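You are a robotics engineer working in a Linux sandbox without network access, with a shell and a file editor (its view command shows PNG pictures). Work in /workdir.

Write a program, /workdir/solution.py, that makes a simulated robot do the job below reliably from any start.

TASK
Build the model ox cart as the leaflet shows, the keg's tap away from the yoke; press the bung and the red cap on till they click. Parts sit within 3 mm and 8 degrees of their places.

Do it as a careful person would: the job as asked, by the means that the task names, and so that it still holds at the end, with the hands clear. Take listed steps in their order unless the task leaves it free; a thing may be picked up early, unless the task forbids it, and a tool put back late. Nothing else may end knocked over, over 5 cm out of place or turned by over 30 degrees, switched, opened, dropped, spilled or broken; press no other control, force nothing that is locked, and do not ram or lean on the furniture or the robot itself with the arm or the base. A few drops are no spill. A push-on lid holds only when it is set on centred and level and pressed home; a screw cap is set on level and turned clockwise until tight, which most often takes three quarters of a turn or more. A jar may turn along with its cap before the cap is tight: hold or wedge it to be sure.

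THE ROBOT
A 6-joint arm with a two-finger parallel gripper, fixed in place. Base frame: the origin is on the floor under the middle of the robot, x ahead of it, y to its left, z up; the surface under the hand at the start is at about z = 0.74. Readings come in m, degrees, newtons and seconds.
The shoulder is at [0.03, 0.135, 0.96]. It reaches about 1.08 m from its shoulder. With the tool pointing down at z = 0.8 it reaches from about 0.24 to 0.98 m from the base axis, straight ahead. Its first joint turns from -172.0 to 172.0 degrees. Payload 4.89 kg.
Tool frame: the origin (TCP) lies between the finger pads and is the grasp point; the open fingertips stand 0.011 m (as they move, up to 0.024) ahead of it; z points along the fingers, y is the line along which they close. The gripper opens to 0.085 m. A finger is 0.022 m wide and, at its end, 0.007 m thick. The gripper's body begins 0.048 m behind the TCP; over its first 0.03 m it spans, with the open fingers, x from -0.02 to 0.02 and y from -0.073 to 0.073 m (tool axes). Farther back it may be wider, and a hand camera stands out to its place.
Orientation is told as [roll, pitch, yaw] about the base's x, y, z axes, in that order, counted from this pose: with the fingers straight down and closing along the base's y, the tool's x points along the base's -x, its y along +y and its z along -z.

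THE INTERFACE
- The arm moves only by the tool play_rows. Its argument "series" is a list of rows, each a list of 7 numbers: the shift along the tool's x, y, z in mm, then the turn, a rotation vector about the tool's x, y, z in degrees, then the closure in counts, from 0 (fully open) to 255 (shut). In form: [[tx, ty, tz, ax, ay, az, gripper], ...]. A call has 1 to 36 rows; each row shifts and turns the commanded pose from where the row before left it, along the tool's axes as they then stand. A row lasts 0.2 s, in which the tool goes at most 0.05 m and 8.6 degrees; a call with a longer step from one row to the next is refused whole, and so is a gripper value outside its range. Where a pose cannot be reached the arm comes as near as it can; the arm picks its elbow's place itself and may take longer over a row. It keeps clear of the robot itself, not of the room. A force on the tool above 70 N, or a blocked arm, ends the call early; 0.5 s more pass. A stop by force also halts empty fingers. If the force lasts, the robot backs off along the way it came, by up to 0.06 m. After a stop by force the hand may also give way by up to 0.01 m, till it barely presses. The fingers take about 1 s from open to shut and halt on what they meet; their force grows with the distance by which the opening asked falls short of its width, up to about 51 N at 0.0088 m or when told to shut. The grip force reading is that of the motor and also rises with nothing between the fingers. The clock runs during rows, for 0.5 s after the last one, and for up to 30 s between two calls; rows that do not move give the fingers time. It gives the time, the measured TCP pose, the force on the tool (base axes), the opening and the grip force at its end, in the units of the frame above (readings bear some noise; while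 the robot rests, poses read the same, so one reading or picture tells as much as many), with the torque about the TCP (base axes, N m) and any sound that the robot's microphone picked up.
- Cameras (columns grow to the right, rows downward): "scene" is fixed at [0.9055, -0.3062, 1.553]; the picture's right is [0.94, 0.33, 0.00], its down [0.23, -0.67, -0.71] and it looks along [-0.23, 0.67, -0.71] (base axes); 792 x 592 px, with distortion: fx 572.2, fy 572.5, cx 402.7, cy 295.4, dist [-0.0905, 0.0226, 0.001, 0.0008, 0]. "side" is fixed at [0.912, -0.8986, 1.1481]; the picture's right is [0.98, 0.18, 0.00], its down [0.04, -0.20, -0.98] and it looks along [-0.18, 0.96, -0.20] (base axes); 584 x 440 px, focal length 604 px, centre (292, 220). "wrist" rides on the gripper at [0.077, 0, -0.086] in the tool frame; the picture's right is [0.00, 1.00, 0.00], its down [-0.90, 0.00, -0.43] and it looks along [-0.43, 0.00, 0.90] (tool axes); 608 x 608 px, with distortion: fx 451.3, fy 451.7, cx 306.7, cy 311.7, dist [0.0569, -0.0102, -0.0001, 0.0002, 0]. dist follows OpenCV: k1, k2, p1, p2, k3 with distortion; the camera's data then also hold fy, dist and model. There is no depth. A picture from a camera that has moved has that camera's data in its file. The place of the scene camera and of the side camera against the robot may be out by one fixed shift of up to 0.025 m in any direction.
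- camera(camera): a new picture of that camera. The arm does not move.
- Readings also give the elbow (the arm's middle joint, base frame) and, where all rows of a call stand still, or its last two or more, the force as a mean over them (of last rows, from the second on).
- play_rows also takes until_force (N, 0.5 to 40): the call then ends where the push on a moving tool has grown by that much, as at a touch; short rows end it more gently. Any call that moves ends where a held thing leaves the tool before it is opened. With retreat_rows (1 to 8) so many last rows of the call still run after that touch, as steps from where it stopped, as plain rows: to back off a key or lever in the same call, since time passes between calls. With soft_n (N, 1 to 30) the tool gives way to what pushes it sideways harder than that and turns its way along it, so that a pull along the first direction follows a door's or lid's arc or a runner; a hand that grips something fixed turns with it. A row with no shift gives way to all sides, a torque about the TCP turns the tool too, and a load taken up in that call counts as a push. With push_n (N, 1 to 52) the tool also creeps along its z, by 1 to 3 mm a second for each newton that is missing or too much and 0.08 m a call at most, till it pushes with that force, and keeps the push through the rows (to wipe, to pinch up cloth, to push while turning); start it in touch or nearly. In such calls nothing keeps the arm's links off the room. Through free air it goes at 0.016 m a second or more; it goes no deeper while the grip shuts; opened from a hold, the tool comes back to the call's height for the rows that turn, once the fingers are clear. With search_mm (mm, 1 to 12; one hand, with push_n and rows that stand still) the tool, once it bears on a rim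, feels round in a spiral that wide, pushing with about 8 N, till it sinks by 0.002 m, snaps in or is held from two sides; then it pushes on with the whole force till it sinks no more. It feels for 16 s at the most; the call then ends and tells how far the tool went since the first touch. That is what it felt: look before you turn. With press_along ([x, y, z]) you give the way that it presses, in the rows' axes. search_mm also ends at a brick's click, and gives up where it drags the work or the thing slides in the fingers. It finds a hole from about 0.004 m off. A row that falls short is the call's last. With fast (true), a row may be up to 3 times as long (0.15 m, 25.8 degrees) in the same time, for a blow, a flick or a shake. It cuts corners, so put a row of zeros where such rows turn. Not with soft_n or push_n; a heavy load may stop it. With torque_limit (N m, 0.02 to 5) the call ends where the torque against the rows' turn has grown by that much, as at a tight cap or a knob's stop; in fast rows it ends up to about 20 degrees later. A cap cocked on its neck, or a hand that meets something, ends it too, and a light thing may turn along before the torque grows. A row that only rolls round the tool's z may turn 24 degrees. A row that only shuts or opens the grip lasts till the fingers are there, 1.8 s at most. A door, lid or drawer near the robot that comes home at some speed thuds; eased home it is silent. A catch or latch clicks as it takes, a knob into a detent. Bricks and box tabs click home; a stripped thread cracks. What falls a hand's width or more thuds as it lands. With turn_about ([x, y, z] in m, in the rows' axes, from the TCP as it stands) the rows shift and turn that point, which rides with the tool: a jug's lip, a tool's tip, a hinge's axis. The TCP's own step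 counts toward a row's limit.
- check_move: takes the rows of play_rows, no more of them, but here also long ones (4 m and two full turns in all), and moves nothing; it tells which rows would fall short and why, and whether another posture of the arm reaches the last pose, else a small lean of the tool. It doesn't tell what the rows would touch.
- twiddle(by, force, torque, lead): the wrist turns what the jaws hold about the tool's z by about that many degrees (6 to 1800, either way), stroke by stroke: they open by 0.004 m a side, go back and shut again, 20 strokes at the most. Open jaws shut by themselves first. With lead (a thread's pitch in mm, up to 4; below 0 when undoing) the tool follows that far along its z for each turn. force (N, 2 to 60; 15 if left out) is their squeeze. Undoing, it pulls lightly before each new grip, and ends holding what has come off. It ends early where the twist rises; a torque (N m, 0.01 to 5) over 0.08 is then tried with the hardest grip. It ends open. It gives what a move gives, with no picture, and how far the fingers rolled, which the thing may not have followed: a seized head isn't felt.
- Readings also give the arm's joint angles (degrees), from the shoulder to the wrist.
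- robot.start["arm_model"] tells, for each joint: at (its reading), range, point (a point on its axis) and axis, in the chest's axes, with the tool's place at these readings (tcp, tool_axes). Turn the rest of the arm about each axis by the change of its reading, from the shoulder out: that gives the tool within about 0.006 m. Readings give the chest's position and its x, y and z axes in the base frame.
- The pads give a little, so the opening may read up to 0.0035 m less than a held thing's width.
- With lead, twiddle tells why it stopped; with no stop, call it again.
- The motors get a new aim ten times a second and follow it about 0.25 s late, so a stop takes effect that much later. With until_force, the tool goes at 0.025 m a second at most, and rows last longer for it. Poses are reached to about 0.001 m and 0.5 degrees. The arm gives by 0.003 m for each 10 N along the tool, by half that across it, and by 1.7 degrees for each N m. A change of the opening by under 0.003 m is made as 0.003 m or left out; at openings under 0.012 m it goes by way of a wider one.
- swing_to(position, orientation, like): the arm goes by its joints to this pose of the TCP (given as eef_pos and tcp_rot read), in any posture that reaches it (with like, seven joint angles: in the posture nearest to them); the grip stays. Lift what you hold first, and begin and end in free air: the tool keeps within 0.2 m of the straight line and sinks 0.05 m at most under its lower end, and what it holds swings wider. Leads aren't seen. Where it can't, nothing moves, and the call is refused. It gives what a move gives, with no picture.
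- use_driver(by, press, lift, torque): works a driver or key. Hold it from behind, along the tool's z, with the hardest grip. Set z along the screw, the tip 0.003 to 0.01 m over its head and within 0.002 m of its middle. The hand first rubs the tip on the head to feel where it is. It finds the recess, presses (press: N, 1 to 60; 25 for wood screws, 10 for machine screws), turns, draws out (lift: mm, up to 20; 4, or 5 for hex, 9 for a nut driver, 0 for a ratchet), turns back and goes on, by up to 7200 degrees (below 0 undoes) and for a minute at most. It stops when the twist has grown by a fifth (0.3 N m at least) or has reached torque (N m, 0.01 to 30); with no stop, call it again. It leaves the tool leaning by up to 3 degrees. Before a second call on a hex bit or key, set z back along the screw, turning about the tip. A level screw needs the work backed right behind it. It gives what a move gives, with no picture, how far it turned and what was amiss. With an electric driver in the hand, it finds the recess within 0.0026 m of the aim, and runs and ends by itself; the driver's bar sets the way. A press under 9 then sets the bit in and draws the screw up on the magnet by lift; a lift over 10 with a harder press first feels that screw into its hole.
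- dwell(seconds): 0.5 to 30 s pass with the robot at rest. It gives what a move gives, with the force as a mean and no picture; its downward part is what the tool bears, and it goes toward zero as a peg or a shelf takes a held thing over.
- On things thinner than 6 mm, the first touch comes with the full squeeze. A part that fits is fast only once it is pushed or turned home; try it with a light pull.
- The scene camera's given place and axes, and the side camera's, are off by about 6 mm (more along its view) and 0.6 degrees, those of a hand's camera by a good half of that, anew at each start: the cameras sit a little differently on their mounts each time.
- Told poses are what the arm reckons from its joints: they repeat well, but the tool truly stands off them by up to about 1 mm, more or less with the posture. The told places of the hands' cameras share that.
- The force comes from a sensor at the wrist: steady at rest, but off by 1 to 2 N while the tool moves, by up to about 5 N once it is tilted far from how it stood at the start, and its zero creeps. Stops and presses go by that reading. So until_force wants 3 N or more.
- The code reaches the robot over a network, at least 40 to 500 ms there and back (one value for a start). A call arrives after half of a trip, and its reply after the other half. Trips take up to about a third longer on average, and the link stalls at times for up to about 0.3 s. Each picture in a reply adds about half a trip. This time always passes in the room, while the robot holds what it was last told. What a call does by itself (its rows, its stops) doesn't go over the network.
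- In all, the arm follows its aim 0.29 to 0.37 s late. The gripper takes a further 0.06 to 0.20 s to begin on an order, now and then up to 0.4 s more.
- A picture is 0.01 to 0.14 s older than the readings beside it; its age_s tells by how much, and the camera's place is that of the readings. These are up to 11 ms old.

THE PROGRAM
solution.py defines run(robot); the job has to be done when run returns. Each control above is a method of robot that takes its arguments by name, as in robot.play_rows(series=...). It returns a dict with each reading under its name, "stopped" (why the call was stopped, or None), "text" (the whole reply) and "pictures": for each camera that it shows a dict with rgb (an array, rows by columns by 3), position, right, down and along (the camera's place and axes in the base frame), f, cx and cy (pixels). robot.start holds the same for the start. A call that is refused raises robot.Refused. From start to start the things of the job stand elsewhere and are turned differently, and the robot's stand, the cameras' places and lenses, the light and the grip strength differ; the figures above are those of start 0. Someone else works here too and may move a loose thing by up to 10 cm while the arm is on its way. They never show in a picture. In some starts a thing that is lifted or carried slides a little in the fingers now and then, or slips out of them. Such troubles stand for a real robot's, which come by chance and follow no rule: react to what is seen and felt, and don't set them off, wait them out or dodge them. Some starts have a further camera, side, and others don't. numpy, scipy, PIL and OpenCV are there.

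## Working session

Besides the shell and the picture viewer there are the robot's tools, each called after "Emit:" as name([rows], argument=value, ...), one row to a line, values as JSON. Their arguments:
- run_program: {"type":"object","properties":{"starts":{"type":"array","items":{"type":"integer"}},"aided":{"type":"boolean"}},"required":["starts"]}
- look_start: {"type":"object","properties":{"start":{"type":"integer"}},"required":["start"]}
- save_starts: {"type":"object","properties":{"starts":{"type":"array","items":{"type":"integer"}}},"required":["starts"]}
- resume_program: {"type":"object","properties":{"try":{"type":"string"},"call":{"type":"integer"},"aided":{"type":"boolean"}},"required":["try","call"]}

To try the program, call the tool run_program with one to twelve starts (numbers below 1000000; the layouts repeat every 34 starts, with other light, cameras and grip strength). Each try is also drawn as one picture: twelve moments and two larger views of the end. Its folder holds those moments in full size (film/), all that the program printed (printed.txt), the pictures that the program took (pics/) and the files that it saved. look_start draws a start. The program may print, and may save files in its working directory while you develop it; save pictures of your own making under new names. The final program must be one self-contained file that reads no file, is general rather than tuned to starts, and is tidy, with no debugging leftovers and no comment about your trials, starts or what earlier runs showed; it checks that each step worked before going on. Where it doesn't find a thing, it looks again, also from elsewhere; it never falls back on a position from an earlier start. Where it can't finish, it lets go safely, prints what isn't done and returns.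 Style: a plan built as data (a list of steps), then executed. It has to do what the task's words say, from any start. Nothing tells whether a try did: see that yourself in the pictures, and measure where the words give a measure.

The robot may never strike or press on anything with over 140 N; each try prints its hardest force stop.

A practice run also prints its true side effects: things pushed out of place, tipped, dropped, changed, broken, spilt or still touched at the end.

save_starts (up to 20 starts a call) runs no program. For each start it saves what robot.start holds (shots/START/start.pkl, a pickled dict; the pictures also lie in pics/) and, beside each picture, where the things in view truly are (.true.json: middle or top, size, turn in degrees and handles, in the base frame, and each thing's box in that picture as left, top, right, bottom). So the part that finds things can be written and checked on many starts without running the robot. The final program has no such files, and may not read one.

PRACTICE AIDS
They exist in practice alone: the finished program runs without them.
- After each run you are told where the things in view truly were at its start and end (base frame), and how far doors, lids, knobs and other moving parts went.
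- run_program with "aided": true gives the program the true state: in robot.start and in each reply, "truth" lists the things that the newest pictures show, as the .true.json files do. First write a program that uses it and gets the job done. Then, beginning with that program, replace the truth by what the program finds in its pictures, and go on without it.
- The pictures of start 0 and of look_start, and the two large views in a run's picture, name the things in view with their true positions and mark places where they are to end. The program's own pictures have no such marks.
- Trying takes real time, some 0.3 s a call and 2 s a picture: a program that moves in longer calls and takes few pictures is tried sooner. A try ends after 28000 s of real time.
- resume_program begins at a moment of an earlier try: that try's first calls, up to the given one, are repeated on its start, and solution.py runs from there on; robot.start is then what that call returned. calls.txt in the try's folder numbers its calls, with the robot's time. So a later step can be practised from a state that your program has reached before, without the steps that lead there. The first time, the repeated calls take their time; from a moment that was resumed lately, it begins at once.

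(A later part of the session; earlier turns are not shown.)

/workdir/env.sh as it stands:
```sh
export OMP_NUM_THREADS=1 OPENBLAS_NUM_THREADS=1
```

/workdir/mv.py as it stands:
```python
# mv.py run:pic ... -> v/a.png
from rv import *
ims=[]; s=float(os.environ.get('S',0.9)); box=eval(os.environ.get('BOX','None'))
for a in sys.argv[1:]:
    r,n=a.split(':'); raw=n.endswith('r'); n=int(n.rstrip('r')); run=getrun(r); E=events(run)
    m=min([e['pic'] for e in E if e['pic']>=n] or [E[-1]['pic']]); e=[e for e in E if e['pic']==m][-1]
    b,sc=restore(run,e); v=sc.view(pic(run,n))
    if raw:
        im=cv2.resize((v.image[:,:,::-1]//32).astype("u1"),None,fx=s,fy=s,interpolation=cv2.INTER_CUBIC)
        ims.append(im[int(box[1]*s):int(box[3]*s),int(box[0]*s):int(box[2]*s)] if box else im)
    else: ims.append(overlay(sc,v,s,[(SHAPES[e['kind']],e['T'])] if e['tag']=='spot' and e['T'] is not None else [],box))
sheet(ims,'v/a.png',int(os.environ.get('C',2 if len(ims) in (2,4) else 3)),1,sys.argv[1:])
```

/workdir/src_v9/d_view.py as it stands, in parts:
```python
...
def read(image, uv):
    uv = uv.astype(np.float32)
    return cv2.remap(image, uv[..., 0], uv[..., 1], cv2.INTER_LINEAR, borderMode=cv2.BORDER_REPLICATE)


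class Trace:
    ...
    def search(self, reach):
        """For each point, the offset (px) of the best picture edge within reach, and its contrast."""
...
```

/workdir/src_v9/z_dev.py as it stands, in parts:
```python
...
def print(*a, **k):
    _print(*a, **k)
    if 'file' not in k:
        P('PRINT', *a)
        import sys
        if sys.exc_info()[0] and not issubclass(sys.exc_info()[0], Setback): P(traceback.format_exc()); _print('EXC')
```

Emit:
run_program(starts=[45,47,49,50,51,53,54,56,57,58], aided=true)

```text
start 45: the program ran to its end; ended at 1168 s after 464 calls; force stops 0; side effects: none; picture: runs/034_start45/film.png
truly, at the start (base frame, m): cart frame middle [0.477, 0.432, 0.803], turned -125.0 degrees; cart wheel middle [0.272, 0.581, 0.805], turned -33.0 degrees; linchpin middle [0.266, 0.478, 0.746], turned -7.0 degrees; cart wheel middle [0.313, 0.645, 0.805], turned -33.0 degrees; linchpin middle [0.296, 0.893, 0.746], turned 128.0 degrees; stake middle [0.372, 0.825, 0.799], turned -45.0 degrees; stake middle [0.408, 0.79, 0.799], turned -45.0 degrees; stake middle [0.443, 0.754, 0.799], turned -45.0 degrees; stake middle [0.337, 0.79, 0.799], turned -45.0 degrees; stake middle [0.372, 0.754, 0.799], turned -45.0 degrees; stake middle [0.408, 0.719, 0.799], turned -45.0 degrees; keg saddle middle [0.604, 0.61, 0.756], turned 96.0 degrees; keg saddle middle [0.655, 0.194, 0.756], turned -52.0 degrees; little keg middle [0.908, 0.088, 0.768], turned 73.0 degrees; yoke middle [0.842, 0.214, 0.788], turned -46.0 degrees; bung middle [0.57, 0.223, 0.749], turned -20.0 degrees
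truly, at the end (base frame, m): cart frame middle [0.478, 0.432, 0.803], turned -125.0 degrees; cart wheel middle [0.558, 0.43, 0.817], turned 55.0 degrees; linchpin middle [0.579, 0.414, 0.825], turned -126.0 degrees; cart wheel middle [0.449, 0.507, 0.817], turned -125.0 degrees; linchpin middle [0.43, 0.522, 0.825], turned 0.0 degrees; stake middle [0.434, 0.44, 0.875], turned -110.0 degrees; stake middle [0.471, 0.492, 0.875], turned -36.0 degrees; stake middle [0.508, 0.544, 0.875], turned -111.0 degrees; stake middle [0.5, 0.393, 0.875], turned -111.0 degrees; stake middle [0.537, 0.445, 0.875], turned -36.0 degrees; stake middle [0.574, 0.497, 0.875], turned -110.0 degrees; keg saddle middle [0.521, 0.491, 0.849], turned -125.0 degrees; keg saddle middle [0.488, 0.446, 0.849], turned 55.0 degrees; little keg middle [0.511, 0.479, 0.88], turned -125.0 degrees; yoke middle [0.4, 0.322, 0.84], turned -125.0 degrees; bung middle [0.504, 0.469, 0.913], turned -21.0 degrees
fit saddle: the frame is not where it was
The ox cart is built.

start 47: the program ran to its end; ended at 1145 s after 454 calls; force stops 0; side effects: none; picture: runs/034_start47/film.png
truly, at the start (base frame, m): cart frame middle [0.441, 0.428, 0.803], turned -48.0 degrees; cart wheel middle [0.158, 0.563, 0.805], turned -57.0 degrees; linchpin middle [0.588, 0.532, 0.746], turned 2.0 degrees; cart wheel middle [0.222, 0.604, 0.805], turned -57.0 degrees; linchpin middle [0.516, 0.658, 0.746], turned 118.0 degrees; stake middle [0.277, 0.82, 0.799], turned -19.0 degrees; stake middle [0.324, 0.804, 0.799], turned -19.0 degrees; stake middle [0.372, 0.788, 0.799], turned -19.0 degrees; stake middle [0.261, 0.772, 0.799], turned -19.0 degrees; stake middle [0.308, 0.756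, 0.799], turned -19.0 degrees; stake middle [0.356, 0.74, 0.799], turned -19.0 degrees; keg saddle middle [0.613, 0.078, 0.758], turned -23.0 degrees; keg saddle middle [0.864, 0.094, 0.756], turned -157.0 degrees; little keg middle [0.634, 0.274, 0.787], turned -39.0 degrees; yoke middle [0.737, 0.125, 0.788], turned -40.0 degrees; bung middle [0.739, 0.34, 0.749], turned -143.0 degrees
truly, at the end (base frame, m): cart frame middle [0.441, 0.428, 0.803], turned -48.0 degrees; cart wheel middle [0.36, 0.416, 0.817], turned 132.0 degrees; linchpin middle [0.478, 0.523, 0.825], turned 3.0 degrees; cart wheel middle [0.461, 0.507, 0.817], turned 132.0 degrees; linchpin middle [0.344, 0.401, 0.825], turned 147.0 degrees; stake middle [0.424, 0.387, 0.875], turned -34.0 degrees; stake middle [0.381, 0.435, 0.875], turned 41.0 degrees; stake middle [0.485, 0.442, 0.875], turned -33.0 degrees; stake middle [0.338, 0.482, 0.875], turned -33.0 degrees; stake middle [0.442, 0.49, 0.875], turned 41.0 degrees; stake middle [0.4, 0.537, 0.875], turned -33.0 degrees; keg saddle middle [0.392, 0.483, 0.849], turned 132.0 degrees; keg saddle middle [0.43, 0.441, 0.849], turned -48.0 degrees; little keg middle [0.404, 0.471, 0.88], turned -48.0 degrees; yoke middle [0.531, 0.328, 0.84], turned -48.0 degrees; bung middle [0.412, 0.462, 0.913], turned -148.0 degrees
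The ox cart is built.

start 49: the program ran to its end; ended at 1152 s after 432 calls; force stops 0; side effects: none; picture: runs/034_start49/film.png
truly, at the start (base frame, m): cart frame middle [0.471, 0.43, 0.803], turned 23.0 degrees; cart wheel middle [0.172, 0.485, 0.805], turned -47.0 degrees; linchpin middle [0.433, 0.654, 0.746], turned -42.0 degrees; cart wheel middle [0.227, 0.537, 0.805], turned -47.0 degrees; linchpin middle [0.341, 0.758, 0.746], turned 58.0 degrees; stake middle [0.238, 0.766, 0.799], turned -61.0 degrees; stake middle [0.262, 0.723, 0.799], turned -61.0 degrees; stake middle [0.287, 0.679, 0.799], turned -61.0 degrees; stake middle [0.194, 0.742, 0.799], turned -61.0 degrees; stake middle [0.219, 0.698, 0.799], turned -61.0 degrees; stake middle [0.243, 0.655, 0.799], turned -61.0 degrees; keg saddle middle [0.769, 0.065, 0.756], turned -58.0 degrees; keg saddle middle [0.668, 0.097, 0.756], turned 36.0 degrees; little keg middle [0.557, 0.174, 0.768], turned 93.0 degrees; yoke middle [0.788, 0.196, 0.788], turned -42.0 degrees; bung middle [0.756, 0.394, 0.749], turned -47.0 degrees
truly, at the end (base frame, m): cart frame middle [0.471, 0.43, 0.803], turned 23.0 degrees; cart wheel middle [0.456, 0.35, 0.817], turned 23.0 degrees; linchpin middle [0.394, 0.497, 0.825], turned -2.0 degrees; cart wheel middle [0.403, 0.474, 0.817], turned 23.0 degrees; linchpin middle [0.465, 0.328, 0.825], turned -158.0 degrees; stake middle [0.387, 0.349, 0.875], turned 39.0 degrees; stake middle [0.413, 0.451, 0.875], turned 114.0 degrees; stake middle [0.472, 0.475, 0.875], turned 38.0 degrees; stake middle [0.354, 0.425, 0.875], turned 24.0 degrees; stake middle [0.445, 0.375, 0.875], turned 113.0 degrees; stake middle [0.504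, 0.399, 0.875], turned 38.0 degrees; keg saddle middle [0.403, 0.401, 0.849], turned 23.0 degrees; keg saddle middle [0.455, 0.423, 0.849], turned -158.0 degrees; little keg middle [0.418, 0.407, 0.88], turned 22.0 degrees; yoke middle [0.595, 0.483, 0.84], turned 23.0 degrees; bung middle [0.429, 0.412, 0.913], turned 128.0 degrees
The ox cart is built.

start 50: the program ran to its end; ended at 1287 s after 465 calls; force stops 0; side effects: none; picture: runs/034_start50/film.png
truly, at the start (base frame, m): cart frame middle [0.562, 0.384, 0.803], turned -36.0 degrees; cart wheel middle [0.291, 0.496, 0.805], turned -48.0 degrees; linchpin middle [0.257, 0.384, 0.746], turned -157.0 degrees; cart wheel middle [0.348, 0.547, 0.805], turned -48.0 degrees; linchpin middle [0.511, 0.628, 0.746], turned 43.0 degrees; stake middle [0.363, 0.752, 0.799], turned -58.0 degrees; stake middle [0.39, 0.709, 0.799], turned -58.0 degrees; stake middle [0.416, 0.667, 0.799], turned -58.0 degrees; stake middle [0.321, 0.725, 0.799], turned -58.0 degrees; stake middle [0.347, 0.683, 0.799], turned -58.0 degrees; stake middle [0.374, 0.641, 0.799], turned -58.0 degrees; keg saddle middle [0.853, -0.021, 0.747], turned 57.0 degrees; keg saddle middle [0.39, 0.312, 0.756], turned -98.0 degrees; little keg middle [0.797, 0.277, 0.786], turned -124.0 degrees; yoke middle [0.907, 0.098, 0.788], turned -34.0 degrees; bung middle [0.66, 0.097, 0.749], turned 19.0 degrees
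truly, at the end (base frame, m): cart frame middle [0.562, 0.384, 0.803], turned -36.0 degrees; cart wheel middle [0.486, 0.357, 0.817], turned 144.0 degrees; linchpin middle [0.472, 0.338, 0.825], turned 178.0 degrees; cart wheel middle [0.566, 0.465, 0.817], turned 143.0 degrees; linchpin middle [0.581, 0.484, 0.825], turned -110.0 degrees; stake middle [0.451, 0.416, 0.875], turned -22.0 degrees; stake middle [0.552, 0.34, 0.875], turned -22.0 degrees; stake middle [0.602, 0.406, 0.875], turned -21.0 degrees; stake middle [0.502, 0.378, 0.875], turned 54.0 degrees; stake middle [0.499, 0.482, 0.875], turned -21.0 degrees; stake middle [0.551, 0.444, 0.875], turned 53.0 degrees; keg saddle middle [0.504, 0.428, 0.849], turned -37.0 degrees; keg saddle middle [0.549, 0.395, 0.849], turned -37.0 degrees; little keg middle [0.517, 0.418, 0.88], turned -36.0 degrees; yoke middle [0.67, 0.304, 0.84], turned -37.0 degrees; bung middle [0.526, 0.411, 0.913], turned 54.0 degrees
The ox cart is built.

start 51: the program ran to its end; ended at 1496 s after 577 calls; force stops 0; side effects: none; picture: runs/034_start51/film.png
truly, at the start (base frame, m): cart frame middle [0.566, 0.51, 0.803], turned 137.0 degrees; cart wheel middle [0.243, 0.511, 0.805], turned -45.0 degrees; linchpin middle [0.426, 0.421, 0.746], turned -88.0 degrees; cart wheel middle [0.297, 0.564, 0.805], turned -45.0 degrees; linchpin middle [0.422, 0.783, 0.746], turned -114.0 degrees; stake middle [0.294, 0.83, 0.799], turned -59.0 degrees; stake middle [0.319, 0.787, 0.799], turned -59.0 degrees; stake middle [0.345, 0.745, 0.799], turned -59.0 degrees; stake middle [0.251, 0.805, 0.799], turned -59.0 degrees; stake middle [0.276, 0.762, 0.799], turned -59.0 degrees; stake middle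 [0.302, 0.719, 0.799], turned -59.0 degrees; keg saddle middle [0.877, 0.346, 0.756], turned -31.0 degrees; keg saddle middle [0.779, 0.428, 0.756], turned 54.0 degrees; little keg middle [0.762, 0.341, 0.787], turned -45.0 degrees; yoke middle [0.831, 0.202, 0.788], turned -45.0 degrees; bung middle [0.693, 0.153, 0.749], turned -103.0 degrees
truly, at the end (base frame, m): cart frame middle [0.567, 0.511, 0.803], turned 137.0 degrees; cart wheel middle [0.553, 0.43, 0.817], turned 137.0 degrees; linchpin middle [0.662, 0.547, 0.825], turned -44.0 degrees; cart wheel middle [0.646, 0.529, 0.817], turned 137.0 degrees; linchpin middle [0.537, 0.414, 0.825], turned 138.0 degrees; stake middle [0.572, 0.451, 0.875], turned 76.0 degrees; stake middle [0.58, 0.554, 0.875], turned 152.0 degrees; stake middle [0.675, 0.467, 0.875], turned 137.0 degrees; stake middle [0.524, 0.494, 0.875], turned 121.0 degrees; stake middle [0.619, 0.407, 0.875], turned 152.0 degrees; stake middle [0.628, 0.51, 0.875], turned 47.0 degrees; keg saddle middle [0.579, 0.5, 0.849], turned -43.0 degrees; keg saddle middle [0.621, 0.461, 0.849], turned -43.0 degrees; little keg middle [0.609, 0.473, 0.88], turned 137.0 degrees; yoke middle [0.469, 0.604, 0.84], turned 137.0 degrees; bung middle [0.6, 0.481, 0.913], turned -43.0 degrees
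fit saddle: the frame is not where it was
fit stake: the arm was stopped on its way
fit stake: the stake did not come along
The ox cart is built.

start 53: the program ran to its end; ended at 1580 s after 573 calls; force stops 1, the hardest at 83 N; side effects: none; picture: runs/034_start53/film.png
truly, at the start (base frame, m): cart frame middle [0.431, 0.516, 0.803], turned -142.0 degrees; cart wheel middle [0.185, 0.59, 0.805], turned -36.0 degrees; linchpin middle [0.326, 0.702, 0.746], turned 178.0 degrees; cart wheel middle [0.23, 0.651, 0.805], turned -36.0 degrees; linchpin middle [0.253, 0.733, 0.746], turned -169.0 degrees; stake middle [0.302, 0.902, 0.799], turned -8.0 degrees; stake middle [0.352, 0.895, 0.799], turned -8.0 degrees; stake middle [0.401, 0.888, 0.799], turned -8.0 degrees; stake middle [0.296, 0.852, 0.799], turned -8.0 degrees; stake middle [0.345, 0.845, 0.799], turned -8.0 degrees; stake middle [0.395, 0.838, 0.799], turned -8.0 degrees; keg saddle middle [0.661, 0.506, 0.747], turned -116.0 degrees; keg saddle middle [0.702, 0.52, 0.756], turned -143.0 degrees; little keg middle [0.616, 0.456, 0.768], turned 164.0 degrees; yoke middle [0.814, 0.246, 0.788], turned -49.0 degrees; bung middle [0.852, 0.2, 0.749], turned 66.0 degrees
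truly, at the end (base frame, m): cart frame middle [0.431, 0.516, 0.803], turned -141.0 degrees; cart wheel middle [0.508, 0.491, 0.817], turned -141.0 degrees; linchpin middle [0.409, 0.615, 0.825], turned 58.0 degrees; cart wheel middle [0.424, 0.597, 0.817], turned -142.0 degrees; linchpin middle [0.523, 0.473, 0.825], turned -134.0 degrees; stake middle [0.442, 0.472, 0.875], turned 9.0 degrees; stake middle [0.39, 0.537, 0.875], turned -6.0 degrees; stake middle [0.491, 0.513, 0.875], turned 54.0 degrees; stake middle [0.441, 0.576, 0.875], turned -51.0 degrees; stake middle [0.541, 0.552, 0.875], turned -96.0 degrees; stake middle [0.491, 0.616, 0.875], turned -127.0 degrees; keg saddle middle [0.488, 0.562, 0.849], turned 39.0 degrees; keg saddle middle [0.444, 0.527, 0.849], turned 39.0 degrees; little keg middle [0.476, 0.551, 0.88], turned -141.0 degrees; yoke middle [0.325, 0.432, 0.84], turned -141.0 degrees; bung middle [0.466, 0.544, 0.913], turned -53.0 degrees
The ox cart is built.

start 54: the program ran to its end; ended at 1086 s after 430 calls; force stops 0; side effects: none; picture: runs/034_start54/film.png
truly, at the start (base frame, m): cart frame middle [0.558, 0.396, 0.803], turned -53.0 degrees; cart wheel middle [0.305, 0.503, 0.805], turned -45.0 degrees; linchpin middle [0.256, 0.645, 0.746], turned -61.0 degrees; cart wheel middle [0.359, 0.557, 0.805], turned -45.0 degrees; linchpin middle [0.665, 0.592, 0.746], turned 141.0 degrees; stake middle [0.394, 0.828, 0.799], turned -33.0 degrees; stake middle [0.436, 0.801, 0.799], turned -33.0 degrees; stake middle [0.478, 0.774, 0.799], turned -33.0 degrees; stake middle [0.366, 0.787, 0.799], turned -33.0 degrees; stake middle [0.408, 0.759, 0.799], turned -33.0 degrees; stake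 middle [0.45, 0.732, 0.799], turned -33.0 degrees; keg saddle middle [0.725, 0.071, 0.756], turned 71.0 degrees; keg saddle middle [0.992, 0.246, 0.756], turned 60.0 degrees; little keg middle [0.849, 0.257, 0.787], turned -39.0 degrees; yoke middle [0.931, 0.125, 0.788], turned -39.0 degrees; bung middle [0.923, 0.313, 0.749], turned -150.0 degrees
truly, at the end (base frame, m): cart frame middle [0.558, 0.396, 0.803], turned -53.0 degrees; cart wheel middle [0.477, 0.391, 0.817], turned 127.0 degrees; linchpin middle [0.458, 0.376, 0.825], turned 97.0 degrees; cart wheel middle [0.584, 0.472, 0.817], turned -52.0 degrees; linchpin middle [0.604, 0.487, 0.825], turned -57.0 degrees; stake middle [0.498, 0.407, 0.875], turned -173.0 degrees; stake middle [0.536, 0.356, 0.875], turned -53.0 degrees; stake middle [0.603, 0.405, 0.875], turned -38.0 degrees; stake middle [0.46, 0.458, 0.875], turned -52.0 degrees; stake middle [0.564, 0.456, 0.875], turned 37.0 degrees; stake middle [0.525, 0.507, 0.875], turned -38.0 degrees; keg saddle middle [0.514, 0.454, 0.849], turned 127.0 degrees; keg saddle middle [0.548, 0.409, 0.849], turned 127.0 degrees; little keg middle [0.525, 0.441, 0.88], turned -53.0 degrees; yoke middle [0.64, 0.288, 0.84], turned -53.0 degrees; bung middle [0.532, 0.432, 0.913], turned -158.0 degrees
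The ox cart is built.

start 56: the program ran to its end; ended at 1293 s after 522 calls; force stops 0; side effects: none; picture: runs/034_start56/film.png
truly, at the start (base frame, m): cart frame middle [0.447, 0.435, 0.803], turned -46.0 degrees; cart wheel middle [0.189, 0.578, 0.805], turned -51.0 degrees; linchpin middle [0.373, 0.722, 0.746], turned 168.0 degrees; cart wheel middle [0.249, 0.626, 0.805], turned -51.0 degrees; linchpin middle [0.519, 0.643, 0.746], turned -46.0 degrees; stake middle [0.389, 0.887, 0.799], turned -28.0 degrees; stake middle [0.433, 0.864, 0.799], turned -28.0 degrees; stake middle [0.477, 0.84, 0.799], turned -28.0 degrees; stake middle [0.365, 0.843, 0.799], turned -28.0 degrees; stake middle [0.409, 0.82, 0.799], turned -28.0 degrees; stake middle [0.454, 0.796, 0.799], turned -28.0 degrees; keg saddle middle [0.658, 0.119, 0.756], turned 143.0 degrees; keg saddle middle [0.683, 0.439, 0.756], turned 105.0 degrees; little keg middle [0.588, 0.21, 0.768], turned 131.0 degrees; yoke middle [0.831, 0.202, 0.788], turned -45.0 degrees; bung middle [0.876, 0.171, 0.749], turned -159.0 degrees
truly, at the end (base frame, m): cart frame middle [0.447, 0.435, 0.803], turned -46.0 degrees; cart wheel middle [0.367, 0.421, 0.817], turned 134.0 degrees; linchpin middle [0.35, 0.404, 0.825], turned 149.0 degrees; cart wheel middle [0.464, 0.514, 0.817], turned 134.0 degrees; linchpin middle [0.482, 0.531, 0.825], turned -3.0 degrees; stake middle [0.431, 0.393, 0.875], turned 136.0 degrees; stake middle [0.386, 0.44, 0.875], turned 119.0 degrees; stake middle [0.489, 0.45, 0.875], turned -136.0 degrees; stake middle [0.342, 0.485, 0.875], turned 59.0 degrees; stake middle [0.445, 0.496, 0.875], turned 44.0 degrees; stake middle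 [0.4, 0.541, 0.875], turned -31.0 degrees; keg saddle middle [0.435, 0.448, 0.849], turned 134.0 degrees; keg saddle middle [0.396, 0.488, 0.849], turned 134.0 degrees; little keg middle [0.409, 0.476, 0.88], turned -46.0 degrees; yoke middle [0.541, 0.338, 0.84], turned -46.0 degrees; bung middle [0.417, 0.467, 0.913], turned -152.0 degrees
fit keg: the keg is not where it was
fit stake: the stake does not go in
The ox cart is built.

start 57: the program ran to its end; ended at 1278 s after 516 calls; force stops 0; side effects: none; picture: runs/034_start57/film.png
truly, at the start (base frame, m): cart frame middle [0.633, 0.453, 0.803], turned -45.0 degrees; cart wheel middle [0.333, 0.567, 0.805], turned -25.0 degrees; linchpin middle [0.486, 0.573, 0.746], turned 122.0 degrees; cart wheel middle [0.365, 0.636, 0.805], turned -25.0 degrees; linchpin middle [0.599, 0.785, 0.746], turned 132.0 degrees; stake middle [0.39, 0.797, 0.799], turned -39.0 degrees; stake middle [0.429, 0.766, 0.799], turned -39.0 degrees; stake middle [0.468, 0.735, 0.799], turned -39.0 degrees; stake middle [0.359, 0.758, 0.799], turned -39.0 degrees; stake middle [0.398, 0.727, 0.799], turned -39.0 degrees; stake middle [0.437, 0.696, 0.799], turned -39.0 degrees; keg saddle middle [1.019, 0.112, 0.756], turned 131.0 degrees; keg saddle middle [0.722, 0.2, 0.747], turned -6.0 degrees; little keg middle [0.851, 0.34, 0.788], turned 85.0 degrees; yoke middle [0.937, 0.166, 0.788], turned -45.0 degrees; bung middle [1.028, 0.201, 0.749], turned -56.0 degrees
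truly, at the end (base frame, m): cart frame middle [0.633, 0.453, 0.803], turned -45.0 degrees; cart wheel middle [0.553, 0.437, 0.817], turned -45.0 degrees; linchpin middle [0.666, 0.549, 0.825], turned -44.0 degrees; cart wheel middle [0.648, 0.532, 0.817], turned 135.0 degrees; linchpin middle [0.536, 0.419, 0.825], turned 76.0 degrees; stake middle [0.527, 0.501, 0.875], turned -30.0 degrees; stake middle [0.618, 0.411, 0.875], turned -30.0 degrees; stake middle [0.63, 0.514, 0.875], turned 45.0 degrees; stake middle [0.572, 0.456, 0.875], turned 24.0 degrees; stake middle [0.584, 0.559, 0.875], turned -15.0 degrees; stake middle [0.674, 0.469, 0.875], turned -29.0 degrees; keg saddle middle [0.581, 0.505, 0.849], turned -45.0 degrees; keg saddle middle [0.621, 0.465, 0.849], turned -45.0 degrees; little keg middle [0.592, 0.494, 0.88], turned -45.0 degrees; yoke middle [0.729, 0.358, 0.84], turned -45.0 degrees; bung middle [0.601, 0.486, 0.913], turned -61.0 degrees
fit pin: the pin is not where it was
The ox cart is built.

start 58: the program ran to its end; ended at 1285 s after 510 calls; force stops 0; side effects: none; picture: runs/034_start58/film.png
truly, at the start (base frame, m): cart frame middle [0.668, 0.431, 0.803], turned -50.0 degrees; cart wheel middle [0.344, 0.486, 0.805], turned -44.0 degrees; linchpin middle [0.472, 0.601, 0.746], turned -63.0 degrees; cart wheel middle [0.397, 0.541, 0.805], turned -44.0 degrees; linchpin middle [0.301, 0.696, 0.746], turned 106.0 degrees; stake middle [0.484, 0.833, 0.799], turned -63.0 degrees; stake middle [0.507, 0.788, 0.799], turned -63.0 degrees; stake middle [0.53, 0.744, 0.799], turned -63.0 degrees; stake middle [0.44, 0.81, 0.799], turned -63.0 degrees; stake middle [0.462, 0.765, 0.799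], turned -63.0 degrees; stake middle [0.485, 0.721, 0.799], turned -63.0 degrees; keg saddle middle [0.742, 0.197, 0.756], turned 158.0 degrees; keg saddle middle [0.742, 0.117, 0.756], turned 38.0 degrees; little keg middle [0.936, 0.319, 0.788], turned 117.0 degrees; yoke middle [1.006, 0.158, 0.788], turned -49.0 degrees; bung middle [0.806, 0.508, 0.749], turned -56.0 degrees
truly, at the end (base frame, m): cart frame middle [0.668, 0.431, 0.803], turned -50.0 degrees; cart wheel middle [0.588, 0.422, 0.817], turned -50.0 degrees; linchpin middle [0.708, 0.524, 0.825], turned -50.0 degrees; cart wheel middle [0.69, 0.509, 0.817], turned -50.0 degrees; linchpin middle [0.569, 0.406, 0.825], turned 132.0 degrees; stake middle [0.566, 0.488, 0.875], turned -66.0 degrees; stake middle [0.628, 0.541, 0.875], turned -171.0 degrees; stake middle [0.711, 0.444, 0.875], turned -4.0 degrees; stake middle [0.608, 0.439, 0.875], turned 40.0 degrees; stake middle [0.649, 0.39, 0.875], turned 1.0 degrees; stake middle [0.67, 0.492, 0.875], turned 40.0 degrees; keg saddle middle [0.657, 0.444, 0.849], turned 130.0 degrees; keg saddle middle [0.62, 0.487, 0.849], turned 131.0 degrees; little keg middle [0.631, 0.475, 0.88], turned -50.0 degrees; yoke middle [0.756, 0.329, 0.84], turned 130.0 degrees; bung middle [0.639, 0.466, 0.913], turned -155.0 degrees
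fit saddle: the arm was stopped on its way
fit yoke: the arm was stopped on its way
The ox cart is built.
```

```bash
cd /workdir && . ./env.sh; python score.py 34; for s in 45 51 53 56 57 58; do echo "== $s"; grep "PRINT\|nudge\|TEXT" runs/034_start$s/log.txt | grep -v "heard" | cut -c1-260; done
```

```text
034_start45 wheel2:1.2/90 linchpin2:1.4/5 stake6:0.8/0 saddle2:0.8/0 keg1:0.7/0 yoke1:0.8/0 bung1:0.4/0
034_start47 wheel2:1.6/90 linchpin2:1.6/6 stake6:1.5/0 saddle2:0.7/0 keg1:1.2/0 yoke1:1.0/0 bung1:1.2/1
034_start49 wheel2:1.3/90 linchpin2:0.5/5 stake6:1.1/0 saddle2:0.9/0 keg1:1.0/0 yoke1:0.8/0 bung1:0.7/0
034_start50 wheel2:1.1/90 linchpin2:1.4/5 stake6:1.2/0 saddle2:1.1/0 keg1:0.8/0 yoke1:1.1/0 bung1:0.3/0
034_start51 wheel2:2.0/90 linchpin2:0.9/5 stake6:1.2/0 saddle2:0.7/0 keg1:0.9/0 yoke1:1.3/0 bung1:0.7/1
034_start53 wheel2:1.2/90 linchpin2:0.9/4 stake6:1.4/0 saddle2:0.5/0 keg1:0.7/0 yoke1:0.6/0 bung1:0.2/0
034_start54 wheel2:1.1/90 linchpin2:0.5/5 stake6:1.2/0 saddle2:0.6/0 keg1:1.5/0 yoke1:0.6/0 bung1:1.3/1
034_start56 wheel2:1.2/90 linchpin2:0.8/5 stake6:1.4/0 saddle2:0.8/0 keg1:1.7/0 yoke1:0.6/0 bung1:1.4/1
034_start57 wheel2:1.3/90 linchpin2:0.9/5 stake6:1.5/0 saddle2:0.6/0 keg1:1.1/0 yoke1:0.7/0 bung1:1.3/0
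034_start58 wheel2:1.1/90 linchpin2:1.1/4 stake6:1.1/0 saddle2:0.8/0 keg1:0.7/0 yoke1:1.2/0 bung1:0.8/1
== 45
[183 p49 618s] PRINT fit saddle: the frame is not where it was
[464 p108 1256s] PRINT The ox cart is built.
== 51
[190 p51 687s] PRINT fit saddle: the frame is not where it was
[339 p83 1027s] PRINT fit stake: the arm was stopped on its way
[346 p85 1045s] nudge stake [117.71 -60.59  22.93]
[352 p85 1077s]   nudged True [118.13 -62.26  22.93] 60.8 20
[365 p88 1108s]   TEXT stopped in row 9: the held thing left the tool; the commanded pose is now the measured one [] [1.2, -0.1, 0.0]
[365 p88 1108s] PRINT fit stake: the stake did not come along
[577 p138 1563s] PRINT The ox cart is built.
== 53
[573 p131 1606s] PRINT The ox cart is built.
== 56
[214 p57 684s] PRINT fit keg: the keg is not where it was
[441 p105 1195s] PRINT fit stake: the stake does not go in
[522 p122 1372s] PRINT The ox cart is built.
== 57
[139 p40 564s] PRINT fit pin: the pin is not where it was
[280 p73 884s] nudge bung [457.44 100.1    9.63]
[287 p73 909s]   nudged True [489.86 -19.73   9.93] 0.0 35
[516 p121 1388s] PRINT The ox cart is built.
== 58
[172 p47 592s]   TEXT stopped in row 16: the held thing left the tool; the commanded pose is now the measured one [] [0.7, -0.6, -0.4]
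[172 p47 592s] PRINT fit saddle: the arm was stopped on its way
[449 p103 1225s] PRINT fit yoke: the arm was stopped on its way
[510 p118 1362s] PRINT The ox cart is built.
```

```bash
cd /workdir && . ./env.sh; grep -n -i "force\b.*above\|stopped" runs/034_start53/calls.txt | head; grep "TEXT" runs/034_start53/log.txt | cut -c1-250; cat lg.sh; head -5 runs/034_start53/calls.txt
```

```text
[410 p98 1241s]   TEXT stopped in row 3: the force on the tool passed its limit at 83 N (the readings are from after the stop); the commanded pose is now the measured one ['heard: snap'] [-0.1, -1.7, 4.8]
[559 p127 1570s]   TEXT None ['heard: snap'] [-2.6, -2.2, 11.5]
#!/bin/bash
# lg.sh run from to [grep -v pattern]
f=$(ls -d runs/$(printf %03d ${1%%_*})_start$( [[ $1 == *_* ]] && echo ${1##*_} || echo '*') | head -1)/log.txt
awk -v a=$2 -v b=$3 '{n=substr($1,2)+0; if(n>=a&&n<=b)print}' $f | grep -v "feel 40 False\|feel 15 False\|${4:-zzzz}" | sed 's/array(//g; s/  */ /g; s/\[ /[/g' | cut -c1-${W:-170}
1 4.1 s play_rows
2 5.3 s play_rows
3 5.7 s camera
4 8.9 s play_rows
5 9.2 s camera
```

```bash
cd /workdir && . ./env.sh; W=170 ./lg.sh 34_58 440 456; echo; W=170 ./lg.sh 34_51 330 372; echo; W=170 ./lg.sh 34_56 405 450
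```

```text
[440 p102 1205s] refit frame True 0.8 [-0.12 -0.11 0.02 -0.03 0.04 -0.01]
[440 p102 1205s] sits stake True 0.71 [-0.15 0.13 0.49] [0.08 0.19 0. ]
[440 p102 1206s] take yoke [1005.87 158.79 787.61] cost 3.6 tilt 15 15 ((0, 45, 11), [1., 0., 0.]), 20) open 31 31
[444 p103 1214s] reckon [0.14 -1.01 0.01 -0.07 0.22 -0.03]
[444 p103 1214s] refit yoke True 0.83 [0.81 0.57 0.24 0.55 -0.78 -0.02]
[446 p103 1218s] feel 8 False before [0.22 0.56 -0.36] after [0.13 0.77 -0.31 -0.02 -0.03 0.07] [-0.8 1.1 1. ]
[448 p103 1222s] held 20.0 [-0.7 0.4 0.1] [0.43 0. -0.44 0. 0.01 -0. ]
[449 p103 1225s] TEXT stopped in row 9: the held thing left the tool; the commanded pose is now the measured one ['heard: thud'] [-0.8, 0.6, 0.2]
[449 p103 1225s] PRINT fit yoke: the arm was stopped on its way
[451 p103 1227s] feel 10 False before [0.3 -0.4 -0.4] after [0.1 -0.3 -0.5 0.01 0.14 0.03] [-0.6 1.1 0.3]
[456 p105 1237s] spot yoke 2 0.93 [108.01 -15.11 32.93 98.2 -44.79 97.95]

[333 p83 1013s] refit stake True 0.75 [0.12 -0.42 -0.11 -0.36 -0.18 0.1 ]
[336 p83 1017s] feel 8 False before [0.05 -0.11 -0.39] after [0.07 -0.35 -1.26 -0.18 0.1 0.16] [0.4 0.3 1. ]
[338 p83 1022s] held 12.1 [0.2 0.3 0.4] [0.51 -0. -1.07 0. 0.1 -0. ]
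[339 p83 1027s] TEXT stopped in row 22: the held thing left the tool; the commanded pose is now the measured one ['heard: thud'] [1.1, 0.1, 0.3]
[339 p83 1027s] PRINT fit stake: the arm was stopped on its way
[341 p83 1029s] feel 10 False before [0.1 0. 0. ] after [0. -0.2 -0.1 -0.08 -0.06 -0.1 ] [1.1 0.2 0.5]
[346 p85 1040s] spot stake 2 0.9 [16.86 10.05 15.94 -0.31 0.37 -36.02]
[346 p85 1044s] plan stake stake {} False [522. 636. 762.]
[346 p85 1045s] plan stake stake {'aside': True} False [522. 636. 762.]
[346 p85 1045s] nudge stake [117.71 -60.59 22.93]
[350 p85 1073s] feel 7 True before [0.78 0.94 3.92] after [-9.72 -37.03 3.53 0.02 -0.21 0.15] [0.7 0. 0.2]
[352 p85 1077s] feel 10 False before [0.2 -0.1 0. ] after [0.2 0.3 0.3 0. 0. 0. ] [0.5 0. -0.3]
[352 p85 1077s] nudged True [118.13 -62.26 22.93] 60.8 20
[357 p87 1086s] spot stake 2 0.84 [23.56 13.84 -0.17 0.28 -0.33 -54.23]
[357 p87 1090s] take stake [521.1 638.8 762.02] cost 5.1 tilt 0 0 ((0, 0, 12), [0., 1., 0.]), 13) open 24 24
[360 p88 1097s] refit stake True 0.87 [0.12 -0.04 0.1 0.28 -0.02 -0.08]
[363 p88 1102s] feel 8 False before [0.3 -0.09 -0.1 ] after [0.33 0.07 -0.25 0.01 0.15 -0.14] [0.7 -0.1 1.3]
[365 p88 1108s] TEXT stopped in row 9: the held thing left the tool; the commanded pose is now the measured one [] [1.2, -0.1, 0.0]
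[365 p88 1108s] feel 40 True before [0.33 0.07 -0.15] after [0.33 0.37 -1.65 0.01 0.15 -0.14] [1.2 -0.1 0. ]
[365 p88 1108s] PRINT fit stake: the stake did not come along
[367 p88 1110s] feel 10 False before [0.1 0. 0. ] after [-0.2 -0.2 0.2 0. 0. 0. ] [1.1 -0.1 -0.3]

[406 p99 1126s] sight 0.98 4 [0.12 -0.29 0.08 0.29 0.04 0.08]
[406 p99 1126s] refit frame True 0.91 [-0.27 -0.04 -0.17 0.02 0.02 0.05]
[409 p99 1133s] feel 9 False before [-0.14 0. 0.13] after [0.09 0.41 2.79 0.2 0.14 -0.08] [-0.4 -1.3 8.5]
[412 p100 1138s] refit frame True 0.92 [0.15 0.11 -0. -0.05 0. 0.01]
[412 p100 1138s] sits stake True 0.73 [0.14 0.43 1.56] [-0.05 -0.02 -0. ]
[412 p100 1138s] take stake [389.87 886.79 800.02] cost 0.7 tilt 15 15 ((0, 0, 63), [0., 1., 0.]), 12.2) open 23.2 23.2
[415 p101 1143s] refit stake True 0.82 [0.03 -0.39 0.1 -0.36 0.13 -0.08]
[417 p101 1146s] feel 8 False before [-0.07 0.49 0.21] after [0.1 0.69 0.4 0.06 0.05 0.16] [0.7 1.7 0.3]
[419 p101 1150s] held 11.5 [-0.3 1.6 -0.5] [0.75 0. 0.22 -0. 0.05 -0. ]
[422 p102 1159s] sight 0.73 4 [0.92 0.04 -0.37 -0.05 0.94 -0.01]
[422 p102 1159s] refit frame True 0.84 [-0.43 0.23 -0.12 0.04 -0.03 -0.02]
[425 p102 1164s] feel 9 True before [0.12 -0.11 -0.87] after [0.46 0.26 13.86 0.19 -0.04 0.05] [-0.2 0.9 0.3]
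[426 p102 1165s] feel 25 False before [0. 0. 0.] after [-0.43 0.55 -0.24 -0.34 0.1 0.06] [0.4 1.4 -0.1]
[427 p103 1166s] sight 0.78 4 [0.19 0.05 -0.09 -0.07 0.19 0.03]
[427 p103 1166s] refit frame True 0.86 [-0.22 0.1 -0.09 0.01 -0. -0.03]
[430 p103 1172s] feel 12 True before [0.01 -0.01 -0.01] after [0.5 -0.01 14.29 0.07 -0.15 0.03] [-0.1 1.4 1. ]
[431 p103 1174s] feel 25 False before [0. 0. 0.] after [-0.89 0.18 -0.31 0.02 -0.07 0.05] [-0.4 1.4 -1. ]
[432 p104 1175s] sight 0.74 4 [1.45 0.16 -0.4 -0.14 1.31 0.04]
[432 p104 1175s] refit frame True 0.86 [-0.05 0.03 -0.01 0.01 0.02 0.02]
[435 p104 1181s] feel 15 True before [-0.53 0.15 -0.27] after [0.14 -0.17 14.12 -0.04 -0. 0.12] [0.5 2. 0.6]
[436 p104 1184s] feel 25 False before [0. 0. 0.] after [-0.95 0.21 0.52 0.05 0.05 0.12] [-0.4 1.5 -0.7]
[437 p105 1185s] sight 0.73 4 [0.43 0.14 -0.13 -0.11 0.38 0.04]
[437 p105 1185s] refit frame True 0.84 [-0.04 0.21 0.08 0.01 -0.01 -0. ]
[440 p105 1193s] feel 20 True before [0.1 -0.04 -0.13] after [0.44 -0.04 13.92 0.04 -0.17 0.13] [0.3 1.5 0.5]
[441 p105 1195s] feel 25 False before [0. 0. 0.] after [-0.76 0.15 0.32 -0.24 0.33 -0.38] [-0.3 1.8 -0.7]
[441 p105 1195s] PRINT fit stake: the stake does not go in
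[445 p106 1206s] sight 0.93 4 [-3.59 -0.09 0.85 0.07 -3.2 -0.01]
[447 p106 1211s] feel 7 False before [-0.26 -0.13 -0.11] after [-0.47 0.01 1.84 0.05 -0.17 -0. ] [-0.2 1.1 2.8]
```

```bash
cd /workdir && . ./env.sh; W=200 ./lg.sh 34_53 398 416; echo; grep -h "passed its limit" runs/0[23]*/log.txt | cut -c1-150; for d in runs/034_start* runs/033_start*; do echo $d $(grep -B3 -m1 "heard: snap" $d/log.txt | grep -o "bear \[[^]]*\]" | tail -1) ; done
```

```text
[401 p98 1219s] refit keg True 0.88 [0.1 -0.4 0.17 0.21 0.44 0.04]
[401 p98 1220s] sits bung True 0.92 [0.17 -0.39 8.8 ] [1.22 2.1 -0. ]
[404 p98 1225s] feel 4 True before [-0.06 0.15 0.04] after [0.05 0.36 8.76 0.29 -0.09 -0.1 ] [1.2 -0.7 1.9]
[405 p98 1228s] bear [0.7 -0.6 12.4] [0.4 0.5 -1.5 0.07 -0.07 -0. ] [0.9 -0.5 8.6]
[406 p98 1231s] bear [0.7 -0.6 19.4] [-0.2 -0.2 -0.9 0.14 -0.14 -0. ] [0.9 0. 16.3]
[407 p98 1233s] bear [0.7 -0.6 26.4] [0.4 0.7 -0.5 -0. -0.14 -0. ] [0. -0.9 23.7]
[408 p98 1236s] bear [0.7 -0.6 33.4] [0.2 0.1 -1.5 0.14 -0.14 -0. ] [0.5 -0.9 30.2]
[409 p98 1239s] bear [0.7 -0.6 40.4] [0. -0.3 -0.6 0.21 -0.07 -0. ] [0. 0. 37.6]
[410 p98 1241s] TEXT stopped in row 3: the force on the tool passed its limit at 83 N (the readings are from after the stop); the commanded pose is now the measured one ['heard: snap'] [-0.1, -1.7, 4.
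[410 p98 1241s] bear [0.7 -0.6 47.4] [0.1 0.1 -3.5 -0.35 0.21 0. ] [-0.1 -1.7 4.8]

[299 p74 1073s]   TEXT stopped in row 3: the force on the tool passed its limit at 70 N (the readings are from after the stop); the commanded pose is 
[267 p67 1045s]   TEXT stopped in row 3: the force on the tool passed its limit at 70 N (the readings are from after the stop); the commanded pose is 
[419 p99 1336s]   TEXT stopped in row 3: the force on the tool passed its limit at 70 N (the readings are from after the stop); the commanded pose is 
[322 p77 1122s]   TEXT stopped in row 3: the force on the tool passed its limit at 70 N (the readings are from after the stop); the commanded pose is 
[410 p98 1241s]   TEXT stopped in row 3: the force on the tool passed its limit at 83 N (the readings are from after the stop); the commanded pose is 
runs/034_start45 bear [ 0.2 0.3 26.9]
runs/034_start47 bear [-0.2 -0.1 40.5]
runs/034_start49 bear [-0.4 -1. 25.9]
runs/034_start50 bear [ 0.1 0.8 26.7]
runs/034_start51 bear [ 0.6 0.2 26.7]
runs/034_start53 bear [ 0.7 -0.6 40.4]
runs/034_start54 bear [ 0.1 0.4 32.5]
runs/034_start56 bear [ 0.2 -0.2 33.6]
runs/034_start57 bear [-0.3 -0.1 19.9]
runs/034_start58 bear [-0.1 0.2 33.3]
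runs/033_start134 bear [-0.2 0.1 26. ]
runs/033_start36 bear [ 0.3 0.1 32.8]
runs/033_start37 bear [ 0.5 0.4 18.8]
runs/033_start38 bear [-0.5 -0.2 26.4]
runs/033_start39 bear [ 0.2 -0.1 26.4]
runs/033_start40 bear [-0.2 0.1 33.1]
runs/033_start42 bear [-0.4 -0.6 26.3]
runs/033_start43 bear [ 0.4 0.8 26.4]
runs/033_start44 bear [ 0.5 -1. 19.1]
runs/033_start46 bear [-0.7 0.9 40.5]
```

```bash
cd /workdir && . ./env.sh; S=1 C=2 python mv.py 34_56:102 34_56:102r && for r in 033 034; do for d in runs/${r}_start*; do awk '/take /{k=$5} /sight/{print k, $5}' $d/log.txt; done; done | awk '{a[$1]=a[$1]" "$2} END{for(k in a) print k, a[k]}' | python -c "
import sys,numpy as np
for l in sys.stdin:
    k,*v=l.split(); v=np.array(v,float); print(k,len(v),np.percentile(v,[0,2,5,10,25,50,90]).round(2))"
```

```text
bung 31 [0.77 0.79 0.81 0.81 0.86 0.87 0.91]
yoke 20 [0.84 0.84 0.84 0.86 0.9  0.92 0.96]
cap 22 [0.89 0.92 0.97 0.97 0.99 0.99 1.  ]
fit 2 [0.85 0.85 0.85 0.86 0.87 0.89 0.92]
wheel 84 [0.79 0.84 0.85 0.87 0.89 0.93 0.97]
saddle 57 [0.71 0.74 0.76 0.8  0.86 0.9  0.94]
pin 72 [0.69 0.71 0.73 0.76 0.85 0.91 0.98]
keg 31 [0.78 0.78 0.79 0.81 0.84 0.87 0.91]
stake 129 [0.57 0.64 0.67 0.72 0.8  0.89 0.96]
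```

View /workdir/v/a.png

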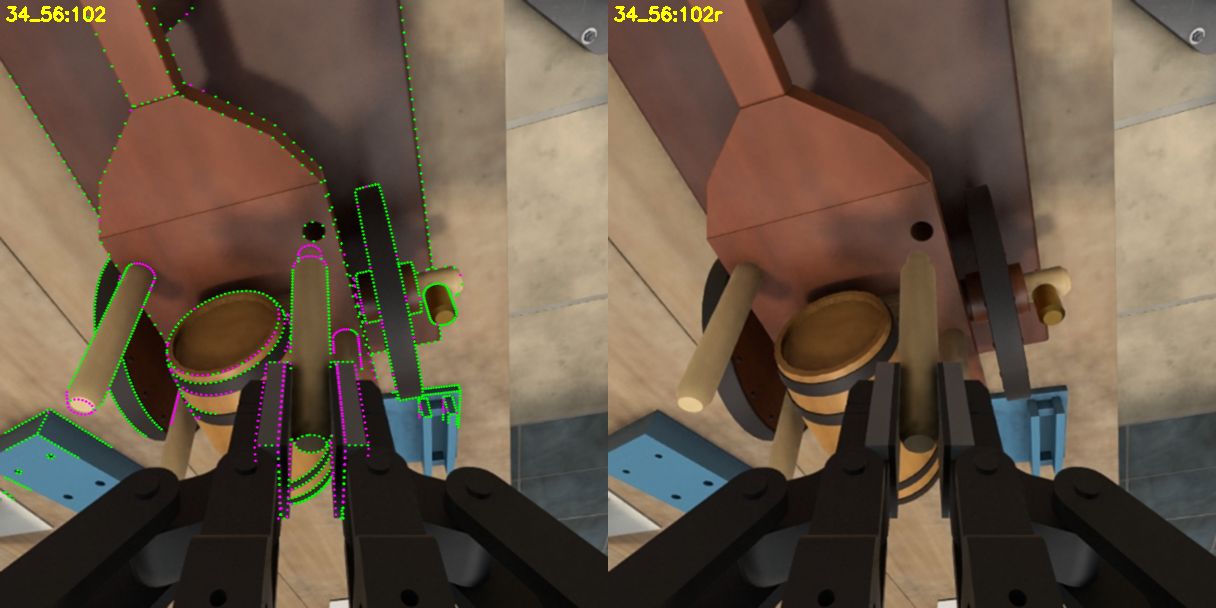

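```bash
cd /workdir && . ./env.sh; cat > sl.py <<'E'
import glob,re,numpy as np
for f in sorted(glob.glob('runs/0[123]*/log.txt')):
    L=open(f).read().split('\n'); kind=None
    for i,l in enumerate(L):
        m=re.search(r'\] take (\w+)',l)
        if m: kind=m.group(1); ti=i; tc=int(l[1:].split()[0])
        if 'held thing left' in l and kind:
            row=re.search(r'row (\d+)',l).group(1); c=int(l[1:].split()[0])
            found=None
            for k in L[i+1:i+60]:
                m=re.search(r'spot '+kind+r' \d+ ([\d.]+) \[([^\]]*)\]',k)
                if m and float(m.group(1))>0.55: found=np.array(m.group(2).split(),float)[:3]; break
            print(f[5:-8].replace('start',''),kind,'call+',c-tc,'row',row,'thud' if 'thud' in l else '-', None if found is None else round(np.linalg.norm(found[:2])))
E
python sl.py | awk '{k=$1; sub(/^[0-9]*_/,"",k); key=k" "$2" "$4; if(!(key in s)){s[key]=1; print}}'
```

```text
010_12 bung call+ 22 row 23 thud 54
012_24 pin call+ 8 row 9 - 30
012_3 keg call+ 9 row 7 thud None
012_7 pin call+ 9 row 5 - 36
013_17 yoke call+ 10 row 13 thud 23
013_3 yoke call+ 11 row 14 thud 107
013_9 keg call+ 10 row 8 - 17
013_9 keg call+ 12 row 5 - 17
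016_17 yoke call+ 9 row 7 - 3
016_17 yoke call+ 29 row 19 - None
016_21 bung call+ 9 row 19 thud None
017_12 bung call+ 8 row 20 thud 67
017_14 cap call+ 18 row 24 thud None
017_4 pin call+ 9 row 19 - 66
021_20 pin call+ 10 row 8 thud 77
021_20 yoke call+ 27 row 2 - 13
021_20 yoke call+ 39 row 2 - 19
021_20 yoke call+ 51 row 1 - 37
021_20 yoke call+ 10 row 3 - 34
021_23 wheel call+ 104 row 3 - None
021_23 wheel call+ 116 row 4 - None
021_23 wheel call+ 127 row 4 - None
021_23 wheel call+ 140 row 4 - None
021_23 wheel call+ 151 row 4 - None
021_23 wheel call+ 164 row 7 - None
021_23 wheel call+ 175 row 4 - None
021_23 wheel call+ 185 row 2 - None
021_23 wheel call+ 186 row 4 - None
021_23 pin call+ 10 row 14 thud 1
021_23 keg call+ 25 row 3 - None
021_26 yoke call+ 247 row 2 - 127
022_27 pin call+ 8 row 7 - 24
023_24 yoke call+ 9 row 8 thud 108
023_24 cap call+ 8 row 9 - 53
023_24 cap call+ 32 row 2 - 28
024_19 pin call+ 8 row 9 - 26
024_24 cap call+ 9 row 6 thud 138
024_27 pin call+ 9 row 12 thud 142
024_32 bung call+ 9 row 4 - 97
024_66 keg call+ 9 row 8 thud None
028_44 pin call+ 8 row 11 thud 47
028_66 pin call+ 9 row 4 - 23
033_38 pin call+ 9 row 19 thud 94
033_43 pin call+ 10 row 12 thud 24
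033_43 bung call+ 7 row 9 - 24
033_46 saddle call+ 9 row 13 thud 113
034_51 stake call+ 10 row 22 thud 20
034_51 stake call+ 8 row 9 - 35
034_58 saddle call+ 9 row 16 - 107
034_58 yoke call+ 9 row 9 thud 109
```

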